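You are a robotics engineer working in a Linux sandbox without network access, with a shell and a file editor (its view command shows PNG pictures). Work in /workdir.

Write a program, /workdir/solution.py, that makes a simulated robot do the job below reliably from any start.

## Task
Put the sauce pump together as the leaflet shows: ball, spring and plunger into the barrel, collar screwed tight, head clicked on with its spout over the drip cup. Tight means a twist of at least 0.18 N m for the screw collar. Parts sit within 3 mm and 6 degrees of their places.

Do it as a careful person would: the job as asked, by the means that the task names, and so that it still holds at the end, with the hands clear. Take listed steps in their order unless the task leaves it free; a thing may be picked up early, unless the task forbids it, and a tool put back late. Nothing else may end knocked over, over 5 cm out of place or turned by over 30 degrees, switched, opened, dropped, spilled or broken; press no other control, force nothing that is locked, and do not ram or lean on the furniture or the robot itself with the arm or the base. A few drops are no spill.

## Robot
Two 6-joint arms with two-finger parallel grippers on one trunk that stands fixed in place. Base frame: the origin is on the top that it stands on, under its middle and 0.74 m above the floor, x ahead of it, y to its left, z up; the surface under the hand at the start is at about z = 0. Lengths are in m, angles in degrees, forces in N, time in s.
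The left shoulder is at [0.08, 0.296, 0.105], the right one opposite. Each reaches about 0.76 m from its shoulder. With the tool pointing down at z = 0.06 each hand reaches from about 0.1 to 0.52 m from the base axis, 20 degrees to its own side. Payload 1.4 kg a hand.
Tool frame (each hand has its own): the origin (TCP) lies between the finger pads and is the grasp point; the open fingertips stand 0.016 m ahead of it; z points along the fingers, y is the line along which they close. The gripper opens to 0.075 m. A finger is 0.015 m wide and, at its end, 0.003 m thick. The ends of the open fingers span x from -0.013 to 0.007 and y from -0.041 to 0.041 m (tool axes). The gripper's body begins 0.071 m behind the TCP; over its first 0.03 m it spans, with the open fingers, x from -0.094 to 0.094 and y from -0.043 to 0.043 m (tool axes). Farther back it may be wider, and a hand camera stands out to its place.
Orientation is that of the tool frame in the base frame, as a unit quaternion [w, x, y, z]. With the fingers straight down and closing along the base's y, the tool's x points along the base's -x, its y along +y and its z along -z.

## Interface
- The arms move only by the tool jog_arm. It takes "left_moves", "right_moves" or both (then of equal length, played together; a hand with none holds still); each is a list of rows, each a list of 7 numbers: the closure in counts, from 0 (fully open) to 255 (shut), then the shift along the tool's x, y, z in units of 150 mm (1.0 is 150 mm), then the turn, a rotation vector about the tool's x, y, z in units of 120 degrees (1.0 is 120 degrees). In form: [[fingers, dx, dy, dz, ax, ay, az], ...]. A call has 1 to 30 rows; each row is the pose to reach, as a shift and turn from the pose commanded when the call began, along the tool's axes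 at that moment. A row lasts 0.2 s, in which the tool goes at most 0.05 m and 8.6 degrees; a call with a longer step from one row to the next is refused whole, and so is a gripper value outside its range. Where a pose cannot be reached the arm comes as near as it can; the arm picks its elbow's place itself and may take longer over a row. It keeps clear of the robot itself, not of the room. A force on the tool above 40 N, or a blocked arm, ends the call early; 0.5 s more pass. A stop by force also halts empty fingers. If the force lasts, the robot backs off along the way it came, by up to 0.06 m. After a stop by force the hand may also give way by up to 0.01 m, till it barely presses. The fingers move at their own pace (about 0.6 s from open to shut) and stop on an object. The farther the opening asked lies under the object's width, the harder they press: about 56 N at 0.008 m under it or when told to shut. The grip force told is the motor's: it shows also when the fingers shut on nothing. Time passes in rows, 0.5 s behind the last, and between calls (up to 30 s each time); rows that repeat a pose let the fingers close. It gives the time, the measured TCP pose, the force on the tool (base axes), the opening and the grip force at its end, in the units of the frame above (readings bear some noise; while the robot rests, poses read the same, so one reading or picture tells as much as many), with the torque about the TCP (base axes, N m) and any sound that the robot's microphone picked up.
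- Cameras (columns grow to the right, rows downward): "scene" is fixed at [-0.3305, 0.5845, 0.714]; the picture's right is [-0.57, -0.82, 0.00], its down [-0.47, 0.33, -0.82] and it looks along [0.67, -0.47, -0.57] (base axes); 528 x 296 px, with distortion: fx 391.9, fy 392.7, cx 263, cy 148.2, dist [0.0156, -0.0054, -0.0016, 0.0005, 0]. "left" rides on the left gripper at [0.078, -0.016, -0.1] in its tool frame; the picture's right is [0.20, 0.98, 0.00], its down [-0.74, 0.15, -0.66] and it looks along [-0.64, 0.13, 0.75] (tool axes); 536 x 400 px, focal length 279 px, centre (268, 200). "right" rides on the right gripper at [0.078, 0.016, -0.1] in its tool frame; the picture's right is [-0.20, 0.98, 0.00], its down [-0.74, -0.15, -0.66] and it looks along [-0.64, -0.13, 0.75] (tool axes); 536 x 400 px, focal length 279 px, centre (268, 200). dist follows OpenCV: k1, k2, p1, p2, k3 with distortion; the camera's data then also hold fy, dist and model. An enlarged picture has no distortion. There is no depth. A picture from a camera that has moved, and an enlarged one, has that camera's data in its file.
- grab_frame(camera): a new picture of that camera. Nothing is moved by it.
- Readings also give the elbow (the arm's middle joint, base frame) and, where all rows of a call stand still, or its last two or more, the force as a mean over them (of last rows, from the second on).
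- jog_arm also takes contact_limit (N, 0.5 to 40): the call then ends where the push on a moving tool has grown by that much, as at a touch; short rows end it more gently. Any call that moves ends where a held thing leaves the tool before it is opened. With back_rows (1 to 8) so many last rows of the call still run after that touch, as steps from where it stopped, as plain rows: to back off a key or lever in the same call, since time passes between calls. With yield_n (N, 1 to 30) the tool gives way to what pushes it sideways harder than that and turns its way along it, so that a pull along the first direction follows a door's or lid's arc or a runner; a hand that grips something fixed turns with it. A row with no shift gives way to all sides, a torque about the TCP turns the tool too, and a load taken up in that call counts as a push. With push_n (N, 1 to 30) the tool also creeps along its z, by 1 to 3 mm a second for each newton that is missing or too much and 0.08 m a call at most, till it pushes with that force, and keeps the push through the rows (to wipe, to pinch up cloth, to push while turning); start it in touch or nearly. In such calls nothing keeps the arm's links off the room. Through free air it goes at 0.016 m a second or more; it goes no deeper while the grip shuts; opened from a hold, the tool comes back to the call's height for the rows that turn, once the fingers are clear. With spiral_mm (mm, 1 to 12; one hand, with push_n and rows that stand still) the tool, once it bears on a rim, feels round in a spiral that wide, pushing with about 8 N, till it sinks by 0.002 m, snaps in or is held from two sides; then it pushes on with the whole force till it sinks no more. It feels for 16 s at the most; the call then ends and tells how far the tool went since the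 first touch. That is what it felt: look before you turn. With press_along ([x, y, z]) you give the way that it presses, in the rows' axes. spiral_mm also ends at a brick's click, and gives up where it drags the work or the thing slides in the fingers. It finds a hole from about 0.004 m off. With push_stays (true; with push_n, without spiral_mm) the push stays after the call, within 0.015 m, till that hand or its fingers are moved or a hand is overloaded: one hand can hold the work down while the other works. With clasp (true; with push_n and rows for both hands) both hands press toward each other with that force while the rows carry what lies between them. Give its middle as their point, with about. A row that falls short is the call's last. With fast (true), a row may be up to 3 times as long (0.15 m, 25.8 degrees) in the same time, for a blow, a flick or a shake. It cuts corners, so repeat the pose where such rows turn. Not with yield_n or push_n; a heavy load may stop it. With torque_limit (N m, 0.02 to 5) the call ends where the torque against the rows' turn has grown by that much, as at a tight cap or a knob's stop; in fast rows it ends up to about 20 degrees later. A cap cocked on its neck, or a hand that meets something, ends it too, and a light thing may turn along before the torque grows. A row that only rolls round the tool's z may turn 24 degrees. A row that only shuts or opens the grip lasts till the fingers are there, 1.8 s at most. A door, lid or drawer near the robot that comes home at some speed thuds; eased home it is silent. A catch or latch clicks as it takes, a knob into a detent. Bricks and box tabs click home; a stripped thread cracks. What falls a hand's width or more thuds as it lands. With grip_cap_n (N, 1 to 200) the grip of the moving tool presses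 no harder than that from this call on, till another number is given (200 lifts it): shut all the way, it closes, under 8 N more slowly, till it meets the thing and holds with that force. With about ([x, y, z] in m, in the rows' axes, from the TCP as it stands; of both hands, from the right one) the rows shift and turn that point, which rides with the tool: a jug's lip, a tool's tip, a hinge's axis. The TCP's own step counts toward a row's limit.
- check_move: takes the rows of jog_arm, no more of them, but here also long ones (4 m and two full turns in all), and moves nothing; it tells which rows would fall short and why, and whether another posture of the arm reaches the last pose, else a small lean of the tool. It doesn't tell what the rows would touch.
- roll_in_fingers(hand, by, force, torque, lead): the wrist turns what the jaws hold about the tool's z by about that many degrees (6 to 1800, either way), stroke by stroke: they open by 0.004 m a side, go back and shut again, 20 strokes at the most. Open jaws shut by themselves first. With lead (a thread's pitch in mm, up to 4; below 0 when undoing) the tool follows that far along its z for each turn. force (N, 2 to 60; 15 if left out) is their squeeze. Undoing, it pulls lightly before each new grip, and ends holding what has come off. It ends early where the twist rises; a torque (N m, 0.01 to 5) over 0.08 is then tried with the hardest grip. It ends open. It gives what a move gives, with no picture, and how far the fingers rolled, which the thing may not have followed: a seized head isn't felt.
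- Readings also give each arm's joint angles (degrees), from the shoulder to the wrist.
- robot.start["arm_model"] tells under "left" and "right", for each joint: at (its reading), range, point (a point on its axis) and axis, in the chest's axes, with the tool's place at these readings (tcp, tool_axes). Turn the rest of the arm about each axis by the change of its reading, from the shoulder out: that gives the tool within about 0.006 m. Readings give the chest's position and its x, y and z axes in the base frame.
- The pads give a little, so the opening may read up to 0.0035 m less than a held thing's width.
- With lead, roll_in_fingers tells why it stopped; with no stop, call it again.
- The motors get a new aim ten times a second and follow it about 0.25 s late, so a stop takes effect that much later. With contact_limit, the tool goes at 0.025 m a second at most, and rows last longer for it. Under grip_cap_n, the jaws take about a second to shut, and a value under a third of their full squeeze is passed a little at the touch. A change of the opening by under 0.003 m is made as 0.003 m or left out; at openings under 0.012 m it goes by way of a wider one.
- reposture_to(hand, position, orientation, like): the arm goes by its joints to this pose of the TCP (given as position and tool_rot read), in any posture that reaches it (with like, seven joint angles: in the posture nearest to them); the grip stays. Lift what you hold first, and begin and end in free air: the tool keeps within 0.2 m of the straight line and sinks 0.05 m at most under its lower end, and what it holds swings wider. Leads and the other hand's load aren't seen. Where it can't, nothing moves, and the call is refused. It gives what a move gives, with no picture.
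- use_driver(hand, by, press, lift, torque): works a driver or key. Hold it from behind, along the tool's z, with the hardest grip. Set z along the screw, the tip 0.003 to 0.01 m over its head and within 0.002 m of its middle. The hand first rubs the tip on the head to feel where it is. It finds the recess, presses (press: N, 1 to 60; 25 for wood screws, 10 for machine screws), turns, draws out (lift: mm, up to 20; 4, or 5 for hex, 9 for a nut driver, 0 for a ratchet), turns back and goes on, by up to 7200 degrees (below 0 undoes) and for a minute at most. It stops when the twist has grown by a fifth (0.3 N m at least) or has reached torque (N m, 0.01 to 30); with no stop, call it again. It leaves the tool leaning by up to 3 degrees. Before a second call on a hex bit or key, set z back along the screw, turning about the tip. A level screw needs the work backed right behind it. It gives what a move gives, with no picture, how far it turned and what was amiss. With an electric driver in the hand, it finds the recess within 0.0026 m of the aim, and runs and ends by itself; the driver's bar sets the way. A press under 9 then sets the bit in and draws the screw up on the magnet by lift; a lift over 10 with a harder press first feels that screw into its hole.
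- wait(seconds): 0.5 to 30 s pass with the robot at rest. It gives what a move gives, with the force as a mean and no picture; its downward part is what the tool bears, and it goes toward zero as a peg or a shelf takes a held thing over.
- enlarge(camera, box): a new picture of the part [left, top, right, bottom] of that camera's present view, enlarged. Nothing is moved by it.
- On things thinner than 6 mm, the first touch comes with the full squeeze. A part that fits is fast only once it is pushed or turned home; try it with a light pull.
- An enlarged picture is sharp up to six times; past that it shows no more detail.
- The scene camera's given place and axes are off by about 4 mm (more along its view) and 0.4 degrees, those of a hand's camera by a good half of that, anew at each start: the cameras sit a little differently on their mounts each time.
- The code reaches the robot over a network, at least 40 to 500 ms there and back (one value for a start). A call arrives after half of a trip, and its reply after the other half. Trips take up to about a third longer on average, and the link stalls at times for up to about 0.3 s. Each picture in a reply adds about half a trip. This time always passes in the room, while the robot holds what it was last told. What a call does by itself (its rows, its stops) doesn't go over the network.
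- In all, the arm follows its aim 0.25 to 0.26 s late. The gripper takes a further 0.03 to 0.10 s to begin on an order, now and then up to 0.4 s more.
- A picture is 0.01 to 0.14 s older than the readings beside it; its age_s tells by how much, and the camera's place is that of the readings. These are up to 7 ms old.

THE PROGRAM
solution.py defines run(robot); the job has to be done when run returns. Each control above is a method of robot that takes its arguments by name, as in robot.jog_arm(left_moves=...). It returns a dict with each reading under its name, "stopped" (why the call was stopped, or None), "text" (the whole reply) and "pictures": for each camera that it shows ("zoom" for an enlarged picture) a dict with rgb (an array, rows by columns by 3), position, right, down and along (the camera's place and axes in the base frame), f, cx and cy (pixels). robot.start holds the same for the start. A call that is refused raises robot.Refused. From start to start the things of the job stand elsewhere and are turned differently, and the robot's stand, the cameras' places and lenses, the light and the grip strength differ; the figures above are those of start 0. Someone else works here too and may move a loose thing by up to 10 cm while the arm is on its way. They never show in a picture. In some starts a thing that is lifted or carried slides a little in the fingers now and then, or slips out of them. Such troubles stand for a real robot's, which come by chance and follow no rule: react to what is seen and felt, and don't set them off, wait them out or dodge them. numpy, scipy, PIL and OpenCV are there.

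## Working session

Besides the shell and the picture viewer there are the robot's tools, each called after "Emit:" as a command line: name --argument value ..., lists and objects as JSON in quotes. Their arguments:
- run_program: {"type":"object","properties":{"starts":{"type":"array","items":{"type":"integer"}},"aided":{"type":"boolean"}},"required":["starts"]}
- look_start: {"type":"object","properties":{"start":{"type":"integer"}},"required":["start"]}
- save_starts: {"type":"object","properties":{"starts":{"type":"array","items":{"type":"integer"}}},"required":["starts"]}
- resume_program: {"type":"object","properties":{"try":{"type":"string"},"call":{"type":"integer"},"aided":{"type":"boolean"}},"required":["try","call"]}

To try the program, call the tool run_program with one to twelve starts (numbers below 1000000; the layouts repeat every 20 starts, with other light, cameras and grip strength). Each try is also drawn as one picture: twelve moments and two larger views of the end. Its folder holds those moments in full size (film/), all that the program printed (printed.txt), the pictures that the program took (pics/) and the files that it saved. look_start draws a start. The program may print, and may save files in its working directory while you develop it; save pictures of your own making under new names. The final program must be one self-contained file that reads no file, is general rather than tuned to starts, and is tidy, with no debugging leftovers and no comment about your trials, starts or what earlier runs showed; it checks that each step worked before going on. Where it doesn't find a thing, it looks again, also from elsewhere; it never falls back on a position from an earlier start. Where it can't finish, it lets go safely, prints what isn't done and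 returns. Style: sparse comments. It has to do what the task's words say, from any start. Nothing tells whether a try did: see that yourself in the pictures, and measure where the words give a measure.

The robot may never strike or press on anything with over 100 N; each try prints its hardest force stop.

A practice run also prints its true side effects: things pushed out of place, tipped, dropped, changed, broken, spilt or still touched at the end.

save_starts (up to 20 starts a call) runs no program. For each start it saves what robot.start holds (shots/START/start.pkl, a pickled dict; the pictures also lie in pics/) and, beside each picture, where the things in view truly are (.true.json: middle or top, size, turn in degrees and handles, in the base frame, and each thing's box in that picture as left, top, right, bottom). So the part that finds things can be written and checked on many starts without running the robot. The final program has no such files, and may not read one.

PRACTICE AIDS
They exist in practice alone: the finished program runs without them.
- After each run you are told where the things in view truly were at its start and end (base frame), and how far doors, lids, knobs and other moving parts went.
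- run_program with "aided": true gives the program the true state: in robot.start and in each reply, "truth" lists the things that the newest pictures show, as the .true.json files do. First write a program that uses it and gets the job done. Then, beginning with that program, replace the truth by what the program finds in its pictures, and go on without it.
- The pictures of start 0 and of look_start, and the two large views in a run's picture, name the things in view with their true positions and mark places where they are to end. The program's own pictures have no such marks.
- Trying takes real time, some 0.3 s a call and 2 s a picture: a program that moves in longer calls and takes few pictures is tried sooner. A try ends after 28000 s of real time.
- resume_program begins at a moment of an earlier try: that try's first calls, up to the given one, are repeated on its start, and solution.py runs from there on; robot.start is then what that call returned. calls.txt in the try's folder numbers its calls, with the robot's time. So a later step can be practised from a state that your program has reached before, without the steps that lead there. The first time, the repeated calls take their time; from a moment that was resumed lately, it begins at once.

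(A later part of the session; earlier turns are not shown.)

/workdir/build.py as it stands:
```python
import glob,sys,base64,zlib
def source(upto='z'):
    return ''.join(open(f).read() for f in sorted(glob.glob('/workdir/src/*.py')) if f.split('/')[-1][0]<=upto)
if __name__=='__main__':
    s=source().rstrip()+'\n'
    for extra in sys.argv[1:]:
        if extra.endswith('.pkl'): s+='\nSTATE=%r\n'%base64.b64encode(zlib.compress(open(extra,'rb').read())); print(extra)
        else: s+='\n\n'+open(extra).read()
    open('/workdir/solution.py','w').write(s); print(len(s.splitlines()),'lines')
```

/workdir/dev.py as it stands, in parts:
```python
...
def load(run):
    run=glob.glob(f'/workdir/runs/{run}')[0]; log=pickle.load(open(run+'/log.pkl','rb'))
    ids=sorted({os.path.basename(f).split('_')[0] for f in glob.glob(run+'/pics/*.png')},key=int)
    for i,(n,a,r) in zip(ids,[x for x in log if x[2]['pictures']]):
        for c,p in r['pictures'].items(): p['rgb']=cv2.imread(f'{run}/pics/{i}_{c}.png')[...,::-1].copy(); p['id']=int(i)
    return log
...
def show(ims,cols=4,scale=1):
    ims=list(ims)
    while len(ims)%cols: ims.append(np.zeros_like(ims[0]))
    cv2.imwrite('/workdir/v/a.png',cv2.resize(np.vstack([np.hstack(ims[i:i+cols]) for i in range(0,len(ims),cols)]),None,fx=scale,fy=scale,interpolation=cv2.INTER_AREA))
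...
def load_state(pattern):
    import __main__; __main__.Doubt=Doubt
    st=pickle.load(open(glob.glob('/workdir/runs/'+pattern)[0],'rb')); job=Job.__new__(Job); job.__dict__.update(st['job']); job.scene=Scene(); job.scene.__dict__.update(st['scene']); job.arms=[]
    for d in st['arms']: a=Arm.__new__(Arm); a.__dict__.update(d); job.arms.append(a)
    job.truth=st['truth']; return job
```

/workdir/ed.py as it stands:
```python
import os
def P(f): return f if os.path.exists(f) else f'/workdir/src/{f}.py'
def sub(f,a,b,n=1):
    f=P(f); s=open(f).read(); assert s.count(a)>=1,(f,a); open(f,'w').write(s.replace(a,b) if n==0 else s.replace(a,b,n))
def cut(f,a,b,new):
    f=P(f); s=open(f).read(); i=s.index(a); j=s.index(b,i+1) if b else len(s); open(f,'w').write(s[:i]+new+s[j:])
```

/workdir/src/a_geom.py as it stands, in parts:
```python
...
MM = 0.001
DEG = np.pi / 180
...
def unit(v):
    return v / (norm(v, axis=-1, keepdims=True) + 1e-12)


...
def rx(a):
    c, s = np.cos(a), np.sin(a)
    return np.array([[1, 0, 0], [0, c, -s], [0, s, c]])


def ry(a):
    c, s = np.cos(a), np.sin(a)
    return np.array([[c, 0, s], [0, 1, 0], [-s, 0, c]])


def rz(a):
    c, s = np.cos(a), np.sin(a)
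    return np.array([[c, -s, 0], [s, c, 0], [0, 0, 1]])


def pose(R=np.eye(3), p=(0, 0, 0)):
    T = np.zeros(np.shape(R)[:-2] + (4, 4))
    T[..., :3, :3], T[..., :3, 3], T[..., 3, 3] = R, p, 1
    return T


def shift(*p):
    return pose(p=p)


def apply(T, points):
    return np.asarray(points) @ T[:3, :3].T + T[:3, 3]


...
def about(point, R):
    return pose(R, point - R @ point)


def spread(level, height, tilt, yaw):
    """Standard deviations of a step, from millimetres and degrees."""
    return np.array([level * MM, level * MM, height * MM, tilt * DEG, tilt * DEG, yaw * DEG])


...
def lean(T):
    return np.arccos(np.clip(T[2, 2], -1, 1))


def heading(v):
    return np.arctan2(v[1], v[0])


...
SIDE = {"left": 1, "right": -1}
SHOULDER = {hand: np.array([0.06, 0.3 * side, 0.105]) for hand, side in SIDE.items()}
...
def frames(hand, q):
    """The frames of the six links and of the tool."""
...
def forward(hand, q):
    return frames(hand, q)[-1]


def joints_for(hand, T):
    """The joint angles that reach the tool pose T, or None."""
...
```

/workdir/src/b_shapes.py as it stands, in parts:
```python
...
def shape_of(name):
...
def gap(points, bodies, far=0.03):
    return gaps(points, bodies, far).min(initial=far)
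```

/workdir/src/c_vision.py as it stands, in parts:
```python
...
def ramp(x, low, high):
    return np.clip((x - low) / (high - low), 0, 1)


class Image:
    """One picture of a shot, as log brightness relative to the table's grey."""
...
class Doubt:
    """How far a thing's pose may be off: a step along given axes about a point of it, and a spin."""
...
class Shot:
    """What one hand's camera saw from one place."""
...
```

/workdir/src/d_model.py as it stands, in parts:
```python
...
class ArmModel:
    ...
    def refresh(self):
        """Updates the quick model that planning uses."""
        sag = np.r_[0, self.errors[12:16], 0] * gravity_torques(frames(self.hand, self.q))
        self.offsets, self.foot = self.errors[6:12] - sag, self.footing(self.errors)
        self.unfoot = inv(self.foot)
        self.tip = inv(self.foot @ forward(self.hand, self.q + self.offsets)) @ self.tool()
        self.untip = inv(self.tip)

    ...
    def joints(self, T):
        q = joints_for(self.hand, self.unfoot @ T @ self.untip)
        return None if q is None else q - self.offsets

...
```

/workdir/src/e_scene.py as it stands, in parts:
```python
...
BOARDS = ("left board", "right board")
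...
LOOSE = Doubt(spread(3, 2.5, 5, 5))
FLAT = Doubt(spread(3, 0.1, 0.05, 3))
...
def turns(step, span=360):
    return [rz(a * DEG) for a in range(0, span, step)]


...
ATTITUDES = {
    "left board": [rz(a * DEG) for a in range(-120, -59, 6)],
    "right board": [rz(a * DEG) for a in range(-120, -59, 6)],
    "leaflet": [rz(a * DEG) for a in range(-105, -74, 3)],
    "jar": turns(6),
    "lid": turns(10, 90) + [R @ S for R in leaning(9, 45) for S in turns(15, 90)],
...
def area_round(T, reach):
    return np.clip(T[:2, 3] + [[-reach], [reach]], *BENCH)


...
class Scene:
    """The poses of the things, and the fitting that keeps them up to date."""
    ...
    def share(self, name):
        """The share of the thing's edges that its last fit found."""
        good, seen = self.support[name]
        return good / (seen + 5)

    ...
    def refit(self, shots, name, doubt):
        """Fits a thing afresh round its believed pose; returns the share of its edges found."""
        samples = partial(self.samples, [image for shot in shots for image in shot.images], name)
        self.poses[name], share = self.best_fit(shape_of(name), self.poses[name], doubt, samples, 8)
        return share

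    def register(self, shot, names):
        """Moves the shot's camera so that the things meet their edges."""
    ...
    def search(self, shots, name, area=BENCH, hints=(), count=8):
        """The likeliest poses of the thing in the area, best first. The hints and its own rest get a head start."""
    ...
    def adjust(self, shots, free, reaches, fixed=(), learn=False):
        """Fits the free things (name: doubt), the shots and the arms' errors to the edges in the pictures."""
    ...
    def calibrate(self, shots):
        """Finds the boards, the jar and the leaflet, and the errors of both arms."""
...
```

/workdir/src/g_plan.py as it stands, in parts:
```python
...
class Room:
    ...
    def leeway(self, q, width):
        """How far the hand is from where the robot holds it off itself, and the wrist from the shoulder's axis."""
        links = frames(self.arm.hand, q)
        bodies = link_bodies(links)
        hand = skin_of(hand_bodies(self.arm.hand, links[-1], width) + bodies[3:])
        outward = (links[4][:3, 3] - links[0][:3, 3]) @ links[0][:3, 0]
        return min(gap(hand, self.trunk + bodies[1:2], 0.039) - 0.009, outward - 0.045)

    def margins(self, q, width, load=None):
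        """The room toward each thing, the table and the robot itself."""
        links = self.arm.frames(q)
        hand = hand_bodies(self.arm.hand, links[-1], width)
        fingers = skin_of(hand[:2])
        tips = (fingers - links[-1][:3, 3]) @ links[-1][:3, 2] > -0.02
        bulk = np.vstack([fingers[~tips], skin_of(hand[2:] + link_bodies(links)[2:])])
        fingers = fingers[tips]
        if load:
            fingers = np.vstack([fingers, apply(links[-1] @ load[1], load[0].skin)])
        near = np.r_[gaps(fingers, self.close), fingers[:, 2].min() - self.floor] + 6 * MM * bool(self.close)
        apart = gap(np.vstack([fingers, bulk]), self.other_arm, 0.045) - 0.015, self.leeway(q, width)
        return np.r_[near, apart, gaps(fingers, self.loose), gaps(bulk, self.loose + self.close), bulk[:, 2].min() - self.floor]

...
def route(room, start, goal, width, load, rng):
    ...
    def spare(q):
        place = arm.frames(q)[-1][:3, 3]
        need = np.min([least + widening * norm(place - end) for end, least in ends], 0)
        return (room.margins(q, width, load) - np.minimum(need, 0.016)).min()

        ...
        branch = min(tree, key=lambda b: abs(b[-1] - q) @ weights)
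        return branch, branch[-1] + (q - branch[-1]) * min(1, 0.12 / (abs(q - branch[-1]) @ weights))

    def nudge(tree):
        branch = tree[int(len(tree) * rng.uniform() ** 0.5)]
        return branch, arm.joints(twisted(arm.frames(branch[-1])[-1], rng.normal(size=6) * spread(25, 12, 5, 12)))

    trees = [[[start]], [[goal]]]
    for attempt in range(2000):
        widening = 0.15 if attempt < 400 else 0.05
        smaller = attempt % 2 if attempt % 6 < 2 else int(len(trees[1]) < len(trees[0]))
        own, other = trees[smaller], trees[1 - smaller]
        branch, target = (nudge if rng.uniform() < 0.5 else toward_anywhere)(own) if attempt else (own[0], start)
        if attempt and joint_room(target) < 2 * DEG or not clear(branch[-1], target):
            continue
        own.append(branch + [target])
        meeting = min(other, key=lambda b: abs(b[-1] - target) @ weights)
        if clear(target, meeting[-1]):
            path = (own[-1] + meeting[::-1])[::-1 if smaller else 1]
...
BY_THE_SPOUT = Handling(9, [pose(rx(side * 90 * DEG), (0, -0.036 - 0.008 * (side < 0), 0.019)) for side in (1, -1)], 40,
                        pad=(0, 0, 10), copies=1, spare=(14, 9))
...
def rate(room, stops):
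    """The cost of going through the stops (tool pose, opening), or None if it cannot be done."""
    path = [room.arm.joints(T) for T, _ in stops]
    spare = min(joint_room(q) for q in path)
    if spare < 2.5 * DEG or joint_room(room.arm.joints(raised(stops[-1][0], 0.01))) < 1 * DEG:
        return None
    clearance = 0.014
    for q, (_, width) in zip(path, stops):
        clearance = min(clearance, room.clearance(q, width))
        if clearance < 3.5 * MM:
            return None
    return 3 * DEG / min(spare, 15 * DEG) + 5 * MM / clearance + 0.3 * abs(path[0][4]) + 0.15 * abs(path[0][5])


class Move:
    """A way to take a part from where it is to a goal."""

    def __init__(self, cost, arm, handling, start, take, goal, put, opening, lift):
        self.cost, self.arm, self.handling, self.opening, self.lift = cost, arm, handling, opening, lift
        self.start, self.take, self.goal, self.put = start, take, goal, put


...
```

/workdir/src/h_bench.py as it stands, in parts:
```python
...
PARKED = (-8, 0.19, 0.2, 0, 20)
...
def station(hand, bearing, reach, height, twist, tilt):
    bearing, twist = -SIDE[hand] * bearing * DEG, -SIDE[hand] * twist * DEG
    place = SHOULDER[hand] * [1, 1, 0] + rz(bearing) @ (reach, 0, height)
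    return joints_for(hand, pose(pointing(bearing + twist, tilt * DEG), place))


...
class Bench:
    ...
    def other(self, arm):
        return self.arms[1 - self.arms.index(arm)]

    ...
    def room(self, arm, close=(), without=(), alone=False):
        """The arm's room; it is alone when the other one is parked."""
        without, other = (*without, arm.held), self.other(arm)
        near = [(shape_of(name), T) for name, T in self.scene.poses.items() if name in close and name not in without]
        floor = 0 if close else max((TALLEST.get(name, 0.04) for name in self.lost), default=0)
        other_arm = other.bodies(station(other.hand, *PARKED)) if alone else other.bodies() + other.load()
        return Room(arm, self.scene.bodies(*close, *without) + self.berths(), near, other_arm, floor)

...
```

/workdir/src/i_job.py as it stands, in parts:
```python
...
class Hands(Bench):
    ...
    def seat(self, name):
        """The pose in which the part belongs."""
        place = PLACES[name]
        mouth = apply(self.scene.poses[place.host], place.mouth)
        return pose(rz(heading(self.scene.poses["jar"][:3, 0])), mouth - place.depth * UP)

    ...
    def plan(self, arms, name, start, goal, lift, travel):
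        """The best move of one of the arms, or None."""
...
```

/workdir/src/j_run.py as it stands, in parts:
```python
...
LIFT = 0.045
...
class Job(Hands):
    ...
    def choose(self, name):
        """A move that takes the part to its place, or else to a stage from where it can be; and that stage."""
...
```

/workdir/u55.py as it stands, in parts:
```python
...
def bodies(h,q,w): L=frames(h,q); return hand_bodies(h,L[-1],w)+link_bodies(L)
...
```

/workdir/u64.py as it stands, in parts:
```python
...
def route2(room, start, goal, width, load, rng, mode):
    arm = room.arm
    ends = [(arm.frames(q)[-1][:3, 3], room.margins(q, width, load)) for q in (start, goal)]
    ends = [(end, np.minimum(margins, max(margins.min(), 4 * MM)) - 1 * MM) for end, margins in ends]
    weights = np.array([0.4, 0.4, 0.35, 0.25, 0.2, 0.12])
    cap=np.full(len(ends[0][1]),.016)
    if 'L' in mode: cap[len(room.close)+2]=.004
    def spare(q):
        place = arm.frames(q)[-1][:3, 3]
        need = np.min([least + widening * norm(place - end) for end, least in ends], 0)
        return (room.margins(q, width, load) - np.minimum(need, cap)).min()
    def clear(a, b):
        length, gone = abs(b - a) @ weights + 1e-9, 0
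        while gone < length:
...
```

```bash
cd /workdir && python3 - <<'E'
from ed import *
sub('g_plan','''    return 3 * DEG / min(spare, 15 * DEG) + 5 * MM / clearance + 0.3 * abs(path[0][4]) + 0.15 * abs(path[0][5])
''','''    # A hand that is hooked round the trunk is hard to get in and out.
    tool, width = stops[0]
    homeward = room.arm.joints(shift(*0.04 * unit((SHOULDER[room.arm.hand] - tool[:3, 3]) * (1, 1, 0))) @ tool)
    hooked = homeward is not None and room.leeway(homeward, width) < 0
    return 3 * DEG / min(spare, 15 * DEG) + 5 * MM / clearance + 0.3 * abs(path[0][4]) + 0.15 * abs(path[0][5]) + 1.5 * hooked
''')
E
cat > u65.py <<'E'
from u62 import *
seen={}
for f in sorted(glob.glob('runs/0[23]*/state*_head.pkl'),reverse=True):
    k=int(f.split('start')[1].split('/')[0])%20
    if k in seen: continue
    seen[k]=f
for k,f in sorted(seen.items()):
    j=load_state(f[5:]); s=j.seat('cup')[:3,3]*1000
    print(k,f[5:16],s.round(),end='; ')
E
python3 u65.py
```

```text
0 027_start20 [157.  37.   6.]; 1 031_start21 [216. -51.   6.]; 2 031_start42 [223.  73.   6.]; 3 027_start23 [216. -48.   6.]; 4 027_start24 [181. -48.   6.]; 5 031_start45 [144.  57.   6.]; 6 028_start26 [241.  19.   6.]; 7 028_start47 [277. -14.   6.]; 8 027_start28 [254. -55.   7.]; 9 028_start49 [207.  49.   6.]; 10 031_start50 [225. 134.   6.]; 11 026_start51 [257.  23.   6.]; 12 027_start32 [194.   1.   6.]; 13 027_start33 [242.  53.   6.]; 14 031_start54 [342.  58.   6.]; 15 027_start35 [317. 107.   6.]; 16 028_start36 [212.  97.   6.]; 17 031_start37 [173.  47.   6.]; 18 031_start38 [187. 135.   7.]; 19 031_start59 [200.  70.   6.]; 
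```

```bash
cd /workdir && (timeout 550 python3 u62.py 2 031_start45 027_start20 028_start49 031_start59 031_start38 > v/r1.txt 2>&1 &) ; timeout 550 python3 u62.py 2 031_start37 027_start24 027_start32 028_start36 027_start23 > v/r2.txt 2>&1; sleep 20; cat v/r1.txt v/r2.txt
```

```text
031_start45 right in [ 88  31  -6  79 -39 110] clear 30.0 5.1 FAIL/26s 5/17s
031_start45 right out3 [ 90  33  -8  80 -39 113] clear 7.6 30.0 FAIL/16s FAIL/17s
027_start20 left in [-84 -12  48  30  39 -55] clear 18.5 8.6 7/20s 7/22s
027_start20 left out3 [-88 -13  50  32  41 -60] clear 8.2 30.0 5/5s 4/6s
027_start20 right in [ 82 -10  53  -1 -22  23] clear 30.0 11.1 4/2s 4/1s
027_start20 right out3 [ 85 -13  58  -2 -23  25] clear 6.1 30.0 5/5s 4/2s
028_start49 left in [-76 -23  61   9  33 -34] clear 19.9 9.9 6/6s 4/8s
028_start49 left out3 [-81 -25  64  10  36 -38] clear 6.1 30.0 7/4s 5/5s
028_start49 right in [ 75  -2  47  -1 -22  24] clear 30.0 8.4 3/0s 3/0s
028_start49 right out3 [ 78  -5  51  -3 -24  26] clear 6.1 30.0 3/2s 3/1s
031_start59 left in [-74 -23  53  23  25 -34] clear 28.5 6.3 8/5s 4/8s
031_start59 left out3 [-78 -26  55  25  26 -37] clear 7.6 30.0 4/3s 6/7s
031_start59 right in [ 83  22   5  53 -39  85] clear 29.5 7.0 6/15s FAIL/19s
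031_start37 left in [-80 -22  55  20  29 -41] clear 30.0 7.0 8/24s 6/24s
031_start37 left out3 [-84 -24  58  22  31 -45] clear 8.2 30.0 5/5s 5/7s
031_start37 right in [ 78  -6  51  -4 -17  10] clear 30.0 12.0 4/1s 4/2s
031_start37 right out3 [ 80  -9  56  -6 -18  12] clear 6.1 30.0 4/5s 3/1s
027_start24 left in [ -84   25    1   67   37 -100] clear 10.4 7.0 7/4s 4/4s
027_start24 left out3 [ -86   26    0   69   36 -103] clear 7.6 30.0 6/18s 7/18s
027_start24 right in [ 77 -11  44  37 -31  56] clear 23.0 7.0 3/4s 6/4s
027_start24 right out3 [ 81 -11  45  38 -32  60] clear 7.6 30.0 5/5s 4/3s
027_start32 left in [-76 -12  50   8  20 -22] clear 14.3 9.0 5/9s 5/3s
027_start32 left out3 [-79 -15  54   8  22 -24] clear 8.2 30.0 6/4s 4/6s
027_start32 right in [ 73 -12  51  10 -18  25] clear 30.0 8.6 6/4s 5/1s
027_start32 right out3 [ 76 -15  55  10 -19  27] clear 8.2 30.0 6/5s 4/2s
028_start36 left in [-70 -13  45  40  34 -63] clear 30.0 8.0 4/4s 5/4s
028_start36 left out3 [-73 -14  46  42  35 -68] clear 7.6 30.0 5/12s 4/8s
028_start36 right in [ 76  10  29  10 -23  25] clear 30.0 8.4 4/4s 3/1s
028_start36 right out3 [ 78   7  34   9 -24  27] clear 8.2 30.0 4/4s 4/5s
027_start23 left in [-74   3  37  12  26 -29] clear 10.1 8.4 4/3s 6/4s
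027_start23 left out3 [-76   1  40  11  27 -30] clear 8.2 30.0 4/3s 4/1s
```

```bash
cd /workdir && cat v/r1.txt | tail -4; cat runs/032_start100/printed.txt | uniq -c; tail -32 runs/032_start100/calls.txt | awk '{printf "%s:%s:%s ", $1,$2,substr($4,1,4)}'; echo; cat > u66.py <<'E'
from dev import *
import json
j=load_state('027_start20/state_0556_head.pkl')
for f in sorted(glob.glob('runs/032_start100/pics/*_right.json'))[-8:]:
    p=json.load(open(f)); C=pose(Rotation.from_matrix(np.c_[p['right'],p['down'],p['along']]).as_matrix(),p['position']); T=C@inv(j.arms[1].stated_mount)
    print(f[-14:],np.degrees(joints_for('right',T)).round(),(T[:3,3]*1000).round(),'az %.0f tilt %.0f'%(np.degrees(heading(T[:3,2])),180-np.degrees(lean(T))))
E
python3 u66.py
```

```text
031_start59 left out3 [-78 -26  55  25  26 -37] clear 7.6 30.0 4/3s 6/7s
031_start59 right in [ 83  22   5  53 -39  85] clear 29.5 7.0 6/15s FAIL/19s
031_start59 right out3 [ 85  23   6  54 -39  88] clear 7.6 30.0 7/6s 6/13s
031_start38 left in [-75 -31  59  41  40 -63] clear 18.5 6.2 3/5s 6/4s
      1 Setback: the lid is not where it was
      7 Setback: no clear way for the right arm
      1 Giving up: the head could not be put in its place
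      1 Not done: head
674:1300.6:jog_ 675:1301.7:jog_ 676:1302.8:jog_ 677:1303.9:jog_ 678:1305.2:jog_ 679:1306.7:jog_ 680:1308.0:jog_ 681:1309.0:jog_ 682:1310.0:jog_ 683:1311.2:jog_ 684:1311.5:grab 685:1312.0:enla 686:1313.3:grab 687:1313.8:enla 688:1317.3:jog_ 689:1318.3:jog_ 690:1319.3:jog_ 691:1320.5:jog_ 692:1321.5:jog_ 693:1322.6:jog_ 694:1323.7:jog_ 695:1324.9:jog_ 696:1326.3:jog_ 697:1327.8:jog_ 698:1328.2:grab 699:1328.7:enla 700:1329.9:grab 701:1330.4:enla 702:1366.0:jog_ 703:1390.9:jog_ 704:1397.0:jog_ 705:1398.5:jog_ 
653_right.json [ 58.  20. -41.  83.   3.  -2.] [259.  34. 264.] az 65 tilt 28
663_right.json [ 59.  17. -32.  77.   2.  -0.] [255.  43. 247.] az 65 tilt 28
685_right.json [ 59.  16. -36.  80.   2.   0.] [250.  33. 270.] az 64 tilt 30
690_right.json [ 42. -28.  54.  23.  11.  -6.] [ 240. -105.   71.] az 58 tilt 41
704_right.json [ 86.  21.   9.  67. -38. 102.] [154.  34.  52.] az -12 tilt 39
713_right.json [ 87.  21.  11.  65. -39. 104.] [151.  34.  43.] az -12 tilt 40
735_right.json [ 87.  22.  10.  65. -40. 104.] [150.  37.  41.] az -12 tilt 40
751_right.json [ 90.  23.   8.  69. -39. 108.] [132.  38.  47.] az -12 tilt 40
```

```bash
cd /workdir && python3 - <<'E'
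from ed import *
cut('g_plan','''    # A hand that is hooked round''','''class Move:''','''    cost = 3 * DEG / min(spare, 15 * DEG) + 5 * MM / clearance + 0.3 * abs(path[0][4]) + 0.15 * abs(path[0][5])
    return cost + 1.5 * room.hooked(*stops[0])


''')
sub('g_plan','''    def margins(self, q, width, load=None):''','''    def hooked(self, tool, width):
        """Whether the trunk stands in the hand's way home, which makes it hard to get in and out."""
        home = unit((SHOULDER[self.arm.hand] - tool[:3, 3]) * (1, 1, 0))
        way = [self.arm.joints(shift(*distance * home) @ tool) for distance in (0.04, 0.08) if tool[0, 3] < 0.26]
        return any(q is not None and self.leeway(q, width) < -4 * MM for q in way)

    def margins(self, q, width, load=None):''')
E
cat > u65.py <<'E'
from u62 import *
seen={}
for f in sorted(glob.glob('runs/0[23]*/state*_head.pkl'),key=lambda f:(-int(f[5:8]),f)):
    k=int(f.split('start')[1].split('/')[0])%20
    if k in seen: continue
    seen[k]=f
for k in map(int,sys.argv[1:]):
    j=load_state(seen[k][5:]); j.mishaps=Counter(); home=j.scene.poses['cup']; out=[]
    for arm in j.arms:
        m=j.plan([arm],'cup',home,j.seat('cup'),LIFT,.0195)
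        if m: out.append('%s %.2f %s hooked %d %d'%(arm.hand[0],m.cost,np.degrees(arm.joints(m.goal@m.put)).round().astype(int),j.room(arm).hooked(m.start@m.take,.07),j.room(arm).hooked(m.goal@m.put,.062)))
    print(k,(j.seat('cup')[:2,3]*1000).round(),*out,flush=True)
E
(python3 u65.py 0 1 2 3 4 5 6 8 > v/r1.txt &); python3 u65.py 9 10 12 13 16 17 18 19; sleep 5; cat v/r1.txt
```

```text
9 [207.  50.] l 3.26 [-81 -11  56  16  44 -55] hooked 0 0 r 4.66 [ 77  34  -7  77 -33 115] hooked 0 0
10 [227. 130.] l 3.54 [-64  -2  41  55  39 -92] hooked 0 0 r 3.26 [ 75  16  31  -5 -23  24] hooked 0 0
12 [193.  -0.] l 2.92 [-76 -10  53   3  20 -22] hooked 0 0 r 5.02 [ 74 -10  54   4 -18  25] hooked 1 0
13 [243.  58.] l 3.13 [-65   0  39  33  35 -62] hooked 0 0 r 3.39 [ 69   3  47 -11 -17  18] hooked 0 0
16 [212.  93.] l 3.08 [-70 -12  49  35  34 -63] hooked 0 0 r 3.23 [ 76  12  32   6 -23  25] hooked 0 0
17 [177.  45.] l 5.04 [-80 -19  59  14  29 -41] hooked 1 0 r 5.60 [ 78  -3  53 -10 -17  10] hooked 1 0
18 [192. 134.] l 5.06 [-82 -29  65  34  48 -69] hooked 0 1 r 3.18 [ 80  14  33  -8 -20  21] hooked 0 0
19 [200.  72.] l 3.50 [-78 -15  51  26  33 -53] hooked 0 0 r 3.44 [ 83  31  -3  64 -39 104] hooked 0 0
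0 [158.  38.] l 3.44 [-84 -10  52  25  39 -55] hooked 0 0 r 3.41 [ 82  -7  56  -7 -22  23] hooked 0 0
1 [217. -50.] l 3.12 [-74   6  39   7  26 -26] hooked 0 0 r 5.02 [ 73   2  35  43 -38  78] hooked 1 0
2 [229.  71.] r 3.53 [ 73   6  41  -5 -19  17] hooked 0 0
3 [216. -48.] l 3.10 [-74   5  39   7  26 -29] hooked 0 0
4 [179. -47.] l 4.97 [ -84   26    4   63   37 -100] hooked 0 1 r 3.50 [ 77  -9  47  32 -31  56] hooked 0 0
5 [145.  56.] r 4.31 [ 86  -2  52  -8 -26  19] hooked 0 0
6 [242.  17.] l 2.97 [-66  -5  50   7  22 -24] hooked 0 0 r 3.34 [ 68   3  42  10 -25  27] hooked 0 0
8 [255. -52.] l 3.00 [-64   5  46 -10  12 -11] hooked 0 0 r 3.60 [ 61 -11  55   7 -24  30] hooked 0 0
031_start38 left out3 [-82 -30  60  45  42 -71] clear 8.2 30.0 10/12s 7/22s
031_start38 right in [ 87  32  -3  48 -49  77] clear 30.0 10.6 7/12s 6/15s
```

```bash
cd /workdir && python3 - <<'E'
from dev import *
for tag,h,q in [('bad','right',[91,25,4,66,-48,97]),('bad','right',[88,31,-6,79,-39,110]),('bad100','right',[86,21,9,67,-38,102]),('meh','right',[83,22,5,53,-39,85]),('?','right',[83,31,-3,64,-39,104]),('meh','right',[87,32,-3,48,-49,77]),('meh','left',[-84,25,1,67,37,-100]),('meh','left',[-84,-12,48,30,39,-55]),('meh','left',[-80,-22,55,20,29,-41]),('meh','left',[-75,-31,59,41,40,-63]),('ok','right',[82,-10,53,-1,-22,23]),('ok','right',[86,-2,52,-8,-26,19]),('ok','right',[80,14,33,-8,-20,21]),('ok','right',[76,10,29,10,-23,25]),('ok','right',[77,-11,44,37,-31,56]),('ok','left',[-74,3,37,12,26,-29]),('ok','left',[-70,-13,45,40,34,-63])]:
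    L=frames(h,np.radians(q)); print(tag,h,q,(L[4][:3,3]*1000).round(),(L[-1][:3,3]*1000).round(),'az %.0f'%np.degrees(heading(L[-1][:3,2])))
E
```

```text
bad right [91, 25, 4, 66, -48, 97] [ 54.  68. 204.] [148.  63.  61.] az -3
bad right [88, 31, -6, 79, -39, 110] [ 73.  85. 210.] [145.  60.  56.] az -19
bad100 right [86, 21, 9, 67, -38, 102] [ 84.  47. 207.] [152.  32.  50.] az -13
meh right [83, 22, 5, 53, -39, 85] [106.  74. 219.] [179.  89.  64.] az 5
? right [83, 31, -3, 64, -39, 104] [108.  95. 195.] [180.  91.  39.] az -9
meh right [87, 32, -3, 48, -49, 77] [ 82. 119. 190.] [180. 136.  50.] az 8
meh left [-84, 25, 1, 67, 37, -100] [ 99. -72. 217.] [164. -65.  58.] az 10
meh left [-84, -12, 48, 30, 39, -55] [ 84.  73. 200.] [164.  42.  51.] az -21
meh left [-80, -22, 55, 20, 29, -41] [ 95.  99. 208.] [162.  41.  60.] az -37
meh left [-75, -31, 59, 41, 40, -63] [100. 150. 200.] [184. 135.  51.] az -8
ok right [82, -10, 53, -1, -22, 23] [ 95. -53. 192.] [153.  32.  55.] az 53
ok right [86, -2, 52, -8, -26, 19] [ 79. -31. 170.] [145.  52.  35.] az 53
ok right [80, 14, 33, -8, -20, 21] [121.  47. 176.] [180. 138.  43.] az 55
ok right [76, 10, 29, 10, -23, 25] [143.  32. 202.] [207.  94.  54.] az 43
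ok right [77, -11, 44, 37, -31, 56] [112. -73. 211.] [173. -54.  51.] az 17
ok left [-74, 3, 37, 12, 26, -29] [144.   6. 199.] [214. -44.  50.] az -36
ok left [-70, -13, 45, 40, 34, -63] [136.  90. 213.] [204.  83.  55.] az -5
```

```bash
cd /workdir && python3 - <<'E'
from ed import *
cut('g_plan','''    def hooked(self''','''    def margins(self''','')
cut('g_plan','''    cost = 3 * DEG / min(spare''','''class Move:''','''    # A wrist that reaches round the trunk is hard to get in and out.
    x, y, _ = room.arm.frames(path[0])[4][:3, 3]
    hooked = ramp(x, 0.14, 0.08) * ramp(SIDE[room.arm.hand] * y, 0.02, -0.04)
    return 3 * DEG / min(spare, 15 * DEG) + 5 * MM / clearance + 0.3 * abs(path[0][4]) + 0.15 * abs(path[0][5]) + 1.5 * hooked


''')
sub('g_plan','''    weights = np.array([0.4, 0.4, 0.35, 0.25, 0.2, 0.12])
''','''    weights = np.array([0.4, 0.4, 0.35, 0.25, 0.2, 0.12])
''')
sub('g_plan','''        return min(gap(hand, self.trunk + bodies[1:2], 0.039) - 0.009, outward - 0.045)''','''        return min(gap(hand, self.trunk + bodies[1:2], 0.039) - 0.009, outward - 0.045)''')
sub('g_plan','''        return (room.margins(q, width, load) - np.minimum(need, 0.016)).min()''','''        return (room.margins(q, width, load) - np.minimum(need, ample)).min()''')
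sub('g_plan','''    for attempt in range(2000):
        widening = 0.15 if attempt < 400 else 0.05
''','''    for attempt in range(3000):
        # The room asked for grows with the distance from the ends, and gets less as the search drags on.
        widening, ample = (0.15, 0.016) if attempt < 400 else (0.05, 0.016) if attempt < 1000 else (0.02, 0.008)
''')
sub('u65.py',''' hooked %d %d'%(arm.hand[0],m.cost,np.degrees(arm.joints(m.goal@m.put)).round().astype(int),j.room(arm).hooked(m.start@m.take,.07),j.room(arm).hooked(m.goal@m.put,.062)))''',''' '%(arm.hand[0],m.cost,np.degrees(arm.joints(m.goal@m.put)).round().astype(int)))''')
E
(python3 u65.py 0 1 2 3 4 5 6 8 > v/r1.txt &); python3 u65.py 9 10 12 13 16 17 18 19; sleep 5; cat v/r1.txt
(timeout 400 python3 u62.py 2 031_start45 027_start20 031_start59 > v/r1.txt 2>&1 &) ; timeout 400 python3 u62.py 2 031_start37 027_start24 031_start38  > v/r2.txt 2>&1; sleep 20; cat v/r1.txt v/r2.txt
```

```text
9 [207.  50.] l 3.08 [-69 -26  70  -5  17 -17]  r 3.41 [ 75   0  50  -7 -22  24] 
10 [227. 130.] l 3.38 [-62 -29  65  20  32 -35]  r 3.22 [ 75  16  31  -5 -23  24] 
12 [193.  -0.] l 2.95 [-76 -10  53   3  20 -22]  r 3.52 [ 74 -10  54   4 -18  25] 
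13 [243.  58.] l 2.97 [-57 -19  67  -9  11 -10]  r 3.17 [ 72   8  35   8 -26  35] 
16 [212.  93.] l 3.01 [-66 -28  65  13  23 -26]  r 3.00 [ 76  12  32   6 -23  25] 
17 [177.  45.] l 4.95 [-77 -29  70  -1  21 -23]  r 4.10 [ 78  -3  53 -10 -17  10] 
18 [192. 134.] l 3.44 [-82 -29  65  34  48 -69]  r 3.44 [ 80  14  33  -8 -20  21] 
19 [200.  72.] l 3.16 [-72 -31  66   5  18 -17]  r 3.46 [ 77   0  51 -18 -15  14] 
0 [158.  38.] l 3.44 [-84 -10  52  25  39 -55]  r 3.19 [ 82  -7  56  -7 -22  23] 
1 [217. -50.] l 3.12 [-74   6  39   7  26 -26]  r 3.52 [ 73   2  35  43 -38  78] 
2 [229.  71.] r 3.53 [ 73   6  41  -5 -19  17] 
3 [216. -48.] l 3.10 [-74   5  39   7  26 -29] 
4 [179. -47.] l 4.26 [ -84   26    4   63   37 -100]  r 3.34 [ 77  -9  47  32 -31  56] 
5 [145.  56.] r 4.26 [ 86  -2  52  -8 -26  19] 
6 [242.  17.] l 2.95 [-62 -11  61 -11  11  -8]  r 3.19 [ 68   3  42  10 -25  27] 
8 [255. -52.] l 3.00 [-64   5  46 -10  12 -11]  r 3.39 [ 57 -17  65  -9 -13  13] 
031_start45 right in [ 86  -5  49  -3 -26  19] clear 30.0 4.0 4/1s 3/2s
031_start45 right out3 [ 88  -7  54  -4 -28  20] clear 6.1 30.0 4/6s 5/6s
027_start20 left in [-84 -12  48  30  39 -55] clear 18.5 8.6 7/17s 6/27s
027_start20 left out3 [-88 -13  50  32  41 -60] clear 8.2 30.0 5/5s 4/6s
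027_start20 right in [ 82 -10  53  -1 -22  23] clear 20.6 11.1 5/4s 5/1s
027_start20 right out3 [ 85 -13  58  -2 -23  25] clear 6.1 30.0 5/5s 4/2s
031_start59 left in [-72 -33  63  11  17 -17] clear 25.9 7.1 3/1s 4/3s
031_start59 left out0 [-72 -31  66   5  18 -17] clear 2.6 30.0 6/13s 6/12s
031_start59 right in [ 77  -3  48 -12 -15  14] clear 30.0 11.8 3/1s 3/0s
031_start59 right out3 [ 78  -6  54 -14 -16  15] clear 5.8 30.0 3/3s 3/1s
031_start37 left in [-77 -32  67   5  21 -23] clear 24.2 9.3 6/21s 5/19s
031_start37 left out3 [-81 -37  70   7  23 -25] clear 6.1 30.0 4/6s 6/10s
031_start37 right in [ 78  -6  51  -4 -17  10] clear 20.3 12.0 4/2s 5/2s
031_start37 right out3 [ 80  -9  56  -6 -18  12] clear 6.1 30.0 4/5s 3/1s
027_start24 left in [ -84   25    1   67   37 -100] clear 10.4 7.0 7/4s 4/4s
027_start24 left out3 [ -86   26    0   69   36 -103] clear 7.6 30.0 5/15s 7/14s
027_start24 right in [ 77 -11  44  37 -31  56] clear 20.4 7.0 7/6s 7/9s
027_start24 right out3 [ 81 -11  45  38 -32  60] clear 7.6 30.0 5/4s 4/3s
031_start38 left in [-82 -31  62  40  48 -69] clear 20.9 8.4 5/2s 6/2s
031_start38 left out3 [-89 -28  62  45  50 -80] clear 6.1 30.0 4/15s 6/15s
031_start38 right in [ 80  12  31  -3 -20  21] clear 30.0 8.5 3/0s 4/1s
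031_start38 right out2 [ 81  11  35  -6 -21  22] clear 4.5 30.0 4/5s 4/6s
```

```bash
cd /workdir && cat > u67.py <<'E'
from dev import *
import json
RUN='runs/032_start101'
def pic(f):
    p=json.load(open(f)); p['rgb']=cv2.imread(f[:-4]+'png')[...,::-1].copy(); return p
def cam(p): return pose(Rotation.from_matrix(np.c_[p['right'],p['down'],p['along']]).as_matrix(),p['position'])
def make():
    j=load_state('031_start21/state_0616_head.pkl'); j.scene=Scene(); j.mishaps=Counter(); j.lost={}; j.built=['jar']
    for a in j.arms:
        p=pic(f'{RUN}/pics/000_{a.hand}.json'); a.reading=cam(p)@inv(a.stated_mount); a.q=a.first_q=joints_for(a.hand,a.reading); a.first_place=a.reading[:3,3].copy(); a.width=.075; a.held=None
        a.errors=np.zeros(len(a.DOUBT)); a.expected=a.errors.copy(); a.knowledge=np.diag(a.DOUBT**-2); a.mount=a.stated_mount.copy(); a.refresh()
    return j
def shots_of(j,lo,hi):
    out=[]
    for f in sorted(glob.glob(RUN+'/pics/*.json'),key=lambda f:int(f.split('/')[-1].split('_')[0])):
        n,c=f.split('/')[-1][:-5].split('_'); n=int(n)
        if not lo<=n<=hi or c=='scene': continue
        p=pic(f)
        if c=='zoom':
            if out: out[-1].images.append(Image(out[-1],p))
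            continue
        a=j.arms[c=='right']; o=j.other(a); a.reading=cam(p)@inv(a.stated_mount); a.q=joints_for(a.hand,a.reading); a.refresh()
        o.q=station(o.hand,*PARKED); o.reading=forward(o.hand,o.q); o.refresh()
        out.append(Shot(a,o,p)); out[-1].n=n
    return out
if __name__=='__main__':
    j=make(); s=shots_of(j,1,200)[:18]; print([x.n for x in s]); j.scene.calibrate(s); j.scene.adjust(s,{n:FLAT for n in j.scene.poses},(2,1.5,1,1),learn=True)
    print({k:(v[:3,3]*1000).round() for k,v in j.scene.poses.items()})
    pickle.dump((j.scene.poses,[a.__dict__ for a in j.arms]),open('v/cal101.pkl','wb'))
    s=shots_of(j,690,760); print([(x.n,x.arm.hand[0],len(x.images)) for x in s])
    show([cv2.putText(np.clip(np.exp(i.log)-25,0,255).astype(np.uint8)[::-1,::-1,::-1].copy(),str(x.n),(5,25),0,1,(0,0,255),2) for x in s for i in x.images][:20],5,.55)
E
python3 u67.py; grep -n "def head_shape" -A16 src/b_shapes.py; grep -n '"head"' -A4 src/b_shapes.py
```

```text
[5, 7, 10, 12, 15, 17, 20, 22, 25, 29, 31, 34, 36, 39, 41, 44, 46, 49]
{'left board': array([300., 140.,  -0.]), 'right board': array([ 314., -242.,   -0.]), 'jar': array([317., -63.,   0.]), 'leaflet': array([494., 188.,   0.])}
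[(691, 'r', 1), (693, 'r', 2), (696, 'r', 1), (698, 'r', 1), (702, 'l', 1), (703, 'l', 1), (705, 'l', 1), (707, 'l', 1), (710, 'r', 2), (713, 'r', 2), (716, 'r', 2), (720, 'r', 2), (723, 'r', 2), (726, 'r', 2), (729, 'r', 1), (731, 'r', 1), (733, 'r', 1), (736, 'l', 2), (739, 'l', 1), (743, 'r', 1), (746, 'l', 1), (748, 'l', 1), (751, 'r', 1), (753, 'r', 1), (755, 'r', 1), (757, 'r', 1), (760, 'l', 1)]
151:def head_shape():
152-    head = Shape("orange").drum(15.7, (0, 17.5)).drum(18.9, (17.5, 27.4), bevel=2.1)
153-    spout = [(0, -19, 19.3), (0, -92, 18.8)]
154-    head.rod(*spout, 4.5).curve(spout, 4.5).rod((0, -102, 12), (0, -102, 3), 4.5)
155-    return head.bar((0, -92, 18.8), (0, -102, 12), 4.5).paint(np.vstack([circle(13, 27, 10), circle(4, 27, 3)]))
156-
157-
158-def cup_shape():
159-    cup = Shape().drum(22, (1.6, 9.7)).drum(25.6, (13.3, 30.5)).ring(24.5, 30.5, plain=False)
160-    return cup.solid(np.vstack([circle(22, 9.7), circle(25.6, 13.3)])).solid(np.vstack([circle(20.4, 0), circle(22, 1.6)]))
161-
162-
163-def leaflet_shape():
164-    face = [(-210, 0, 0), (210, 0, 0), (210, 134, 265), (-210, 134, 265)]
165-    spots = [(x, z * 134 / 265, z) for x in (-203, 203) for z in range(10, 260, 30)] + [(x, 3, 6) for x in range(-180, 200, 30)]
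166-    return Shape("paper").loop(face).solid(face + [(-210, 193, 0), (210, 193, 0)]).paint(spots)
167-
186:        "head": head_shape,
187-        "cup": cup_shape,
188-        "berth of the spout": lambda: Shape().block((-12, 12), (-114, -19), (7, 31)).block((-12, 12), (-114, -90), (-4, 7)),
189-        "far bench": lambda: Shape().block((280, 600), (-130, 300), (0, 75)),
190-    }[name]().finish(10 if name in ("left board", "right board", "leaflet", "jar", "far bench") else 4)
```

View /workdir/v/a.png

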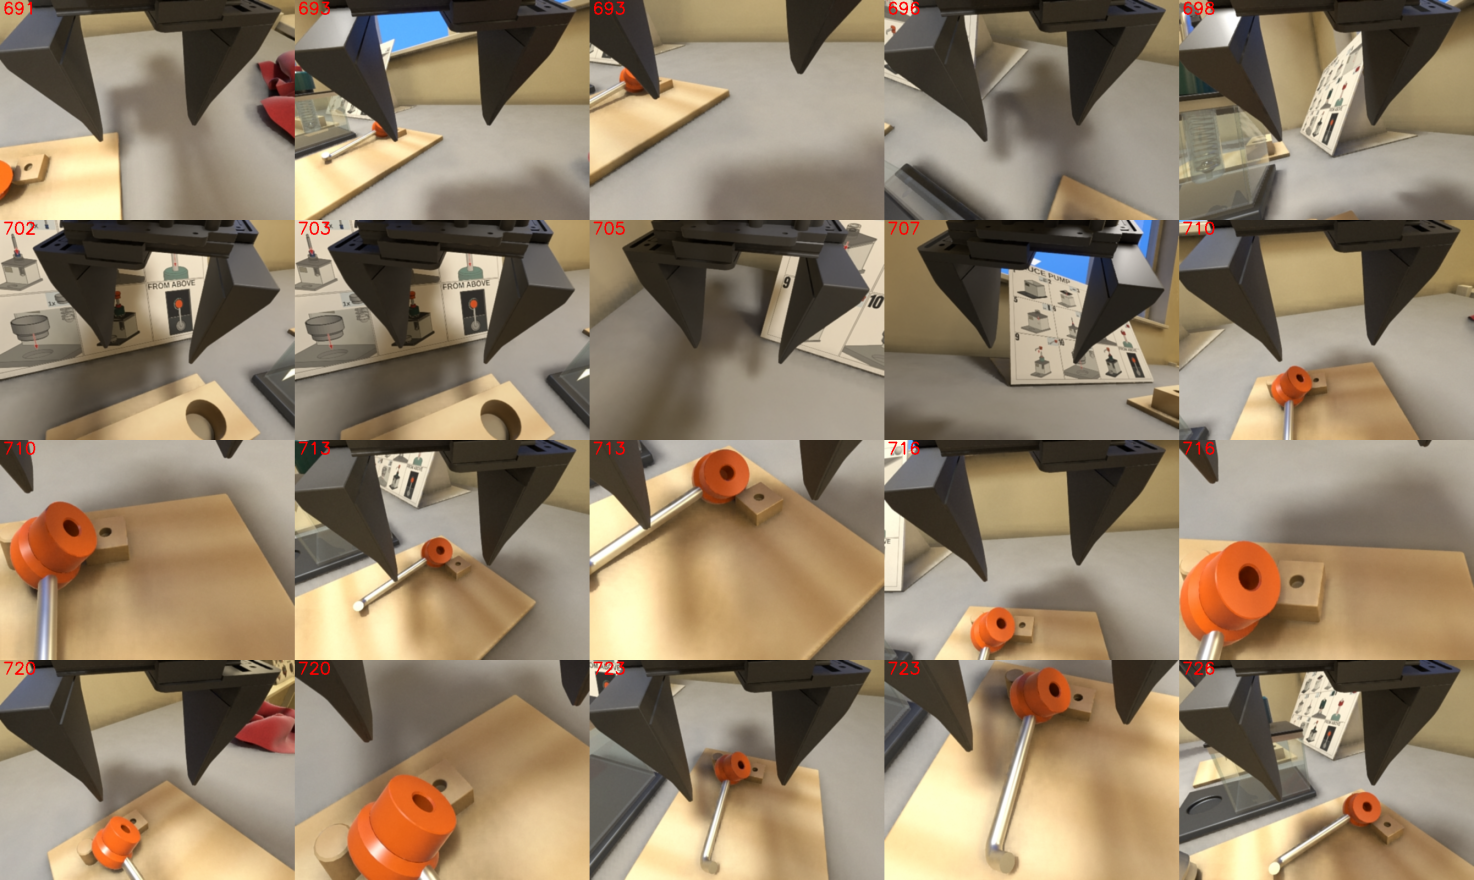

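```bash
cd /workdir && cat > u68.py <<'E'
from u67 import *
j=make(); P,A=pickle.load(open('v/cal101.pkl','rb')); j.scene.poses=P
for a,d in zip(j.arms,A): a.__dict__.update(d)
sc=j.scene
def desc(T):
    roll=np.arctan2(-T[2,0],T[2,2]); return '%s roll %.0f pitch %.0f yaw %.0f'%((apply(T,shape_of('head').middle)*1000).round(),np.degrees(roll),np.degrees(np.arcsin(T[2,1])),np.degrees(heading(-T[:3,1])))
def get(a,b):
    s=shots_of(j,a,b)
    for x in s: sc.register(x,[*BOARDS,'jar'])
    return s
if __name__=='__main__':
  s=get(645,664); print([(x.n,x.arm.hand[0],len(x.images)) for x in s])
  base=ATTITUDES['head']
  for tag,att in (('old',base),('new',base+[R@rx(5*DEG)@ry(a*DEG) for R in turns(12) for a in (-140,-40,40,140)])):
    ATTITUDES['head']=att; t=time.process_time()
    found=sc.search(s,'head',area_round(shift(.3,-.22,0),.14),(),12); print(tag,'%.0fs'%(time.process_time()-t))
    for T in found[:4]: print('  ',desc(T))
    for a,b in ((710,714),(723,727)):
        close=get(a,b); sc.adjust(close,{},(2,1.5,1),[*BOARDS,'jar']); middle=apply(found[0],shape_of('head').middle); t=time.process_time()
        T=sc.search(close,'head',middle[:2]+[[-.035],[.035]],[found[0]],6)[0]; print(' close',desc(T))
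        for roll in (0,-25,25,-50,50):
            sc.poses['head']=T@about(np.array([0,0,.019]),ry(roll*DEG)); sh=sc.refit(close,'head',Doubt(spread(2,1.2,3,2.5),10)); sc.adjust(close,{'head':LOOSE},(1.5,1,.7,.5)); print('     ',roll,'%.2f %.2f'%(sh,sc.share('head')),desc(sc.poses.pop('head')))
        print('%.0fs'%(time.process_time()-t))
E
python3 u68.py
```

```text
[(647, 'r', 1), (649, 'r', 1), (651, 'r', 2), (654, 'r', 2), (658, 'r', 2), (661, 'r', 2), (664, 'r', 1)]
old 5s
   [ 340. -212.   19.] roll 73 pitch 13 yaw 178
   [ 337. -224.   21.] roll -70 pitch 11 yaw 176
   [ 340. -224.   40.] roll -171 pitch 1 yaw 179
   [ 364. -259.   23.] roll 95 pitch 7 yaw -119
 close [ 341. -212.   19.] roll 72 pitch 12 yaw 177
      0 0.54 0.55 [ 347. -211.   18.] roll 60 pitch 7 yaw 179
      -25 0.56 0.56 [ 342. -216.   20.] roll 48 pitch 13 yaw 173
      25 0.48 0.48 [ 342. -214.   23.] roll 88 pitch 12 yaw 175
      -50 0.53 0.54 [ 341. -218.   20.] roll 25 pitch 10 yaw 176
      50 0.42 0.42 [ 341. -211.   22.] roll 125 pitch 12 yaw 176
4s
 close [ 339. -221.   31.] roll -177 pitch 12 yaw 176
      0 0.59 0.61 [ 338. -220.   31.] roll -175 pitch 12 yaw 176
      -25 0.56 0.58 [ 340. -218.   30.] roll 163 pitch 11 yaw 176
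      25 0.60 0.65 [ 339. -222.   29.] roll -150 pitch 11 yaw 176
      -50 0.52 0.54 [ 339. -216.   29.] roll 138 pitch 12 yaw 176
      50 0.66 0.71 [ 339. -223.   27.] roll -133 pitch 11 yaw 176
5s
new 5s
   [ 339. -226.   29.] roll -143 pitch 19 yaw 169
   [ 340. -220.   17.] roll -34 pitch 9 yaw 178
   [ 340. -212.   19.] roll 73 pitch 13 yaw 178
   [ 405. -262.   22.] roll -40 pitch 4 yaw -68
 close [ 338. -227.   32.] roll -144 pitch 15 yaw 171
      0 0.60 0.59 [ 340. -223.   26.] roll -139 pitch 7 yaw 179
      -25 0.56 0.54 [ 339. -224.   32.] roll -162 pitch 8 yaw 179
      25 0.52 0.53 [ 339. -223.   25.] roll -133 pitch 18 yaw 168
      -50 0.54 0.54 [ 340. -222.   32.] roll 170 pitch 6 yaw -180
      50 0.49 0.51 [ 338. -228.   27.] roll -94 pitch 14 yaw 172
5s
 close [ 338. -226.   28.] roll -140 pitch 19 yaw 168
      0 0.62 0.65 [ 338. -222.   26.] roll -140 pitch 10 yaw 176
      -25 0.54 0.56 [ 337. -222.   31.] roll -163 pitch 16 yaw 172
      25 0.57 0.57 [ 337. -224.   28.] roll -124 pitch 15 yaw 173
      -50 0.54 0.59 [ 340. -219.   31.] roll 176 pitch 12 yaw 176
      50 0.60 0.61 [ 338. -225.   26.] roll -99 pitch 12 yaw 175
5s
```

```bash
cd /workdir && cat > u69.py <<'E'
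from u68 import *
j0=load_state('031_start21/state_0616_head.pkl')
# the same layout: take the pump from the harness state
D=sc.poses['jar']@inv(j0.scene.poses['jar'])
for n in j0.built[1:]:
    if n!='head': sc.poses[n]=D@j0.scene.poses[n]
j.built=[n for n in j0.built if n!='head']; sc.poses['cup']=j0.scene.poses['cup']; print(j.built,(j0.scene.poses['jar'][:3,3]*1000).round())
for a in j.arms: a.q=station(a.hand,*PARKED); a.reading=forward(a.hand,a.q); a.refresh()
def make_T(mid,roll,pitch,yaw):
    T=pose(rz((yaw+90)*DEG)@rx(pitch*DEG)@ry(roll*DEG)); T[:3,3]=np.array(mid)*MM-T[:3,:3]@shape_of('head').middle; return T
for c in [((339,-223,27),-133,11,176),((338,-220,31),-175,12,176),((340,-220,17),-34,9,178),((341,-212,19),72,12,177)]:
    T=make_T(*c); sc.poses['head']=T; t=time.process_time(); j.lost={}
    try: m,st=j.choose('head'); print(desc(T),'->',m.arm.hand,'%.2f'%m.cost,m.handling is BY_THE_SPOUT,st is not None and desc(st))
    except Setback as e: print(desc(T),e)
    print('%.0fs'%(time.process_time()-t))
E
python3 u69.py
```

```text
['jar', 'lid', 'barrel', 'ball', 'spring', 'plunger', 'collar', 'ring'] [318. -64.   1.]
[ 339. -223.   27.] roll -133 pitch 11 yaw 176 -> right 3.91 True [ 355. -260.   31.] roll -108 pitch 0 yaw 120
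3s
[ 338. -220.   31.] roll -175 pitch 12 yaw 176 -> right 4.16 True [ 355. -260.   31.] roll -108 pitch 0 yaw 120
4s
[ 340. -220.   17.] roll -34 pitch 9 yaw 178 -> right 4.15 False False
4s
[ 341. -212.   19.] roll 72 pitch 12 yaw 177 -> right 4.15 True [ 355. -225.   23.] roll -0 pitch 0 yaw -60
2s
```

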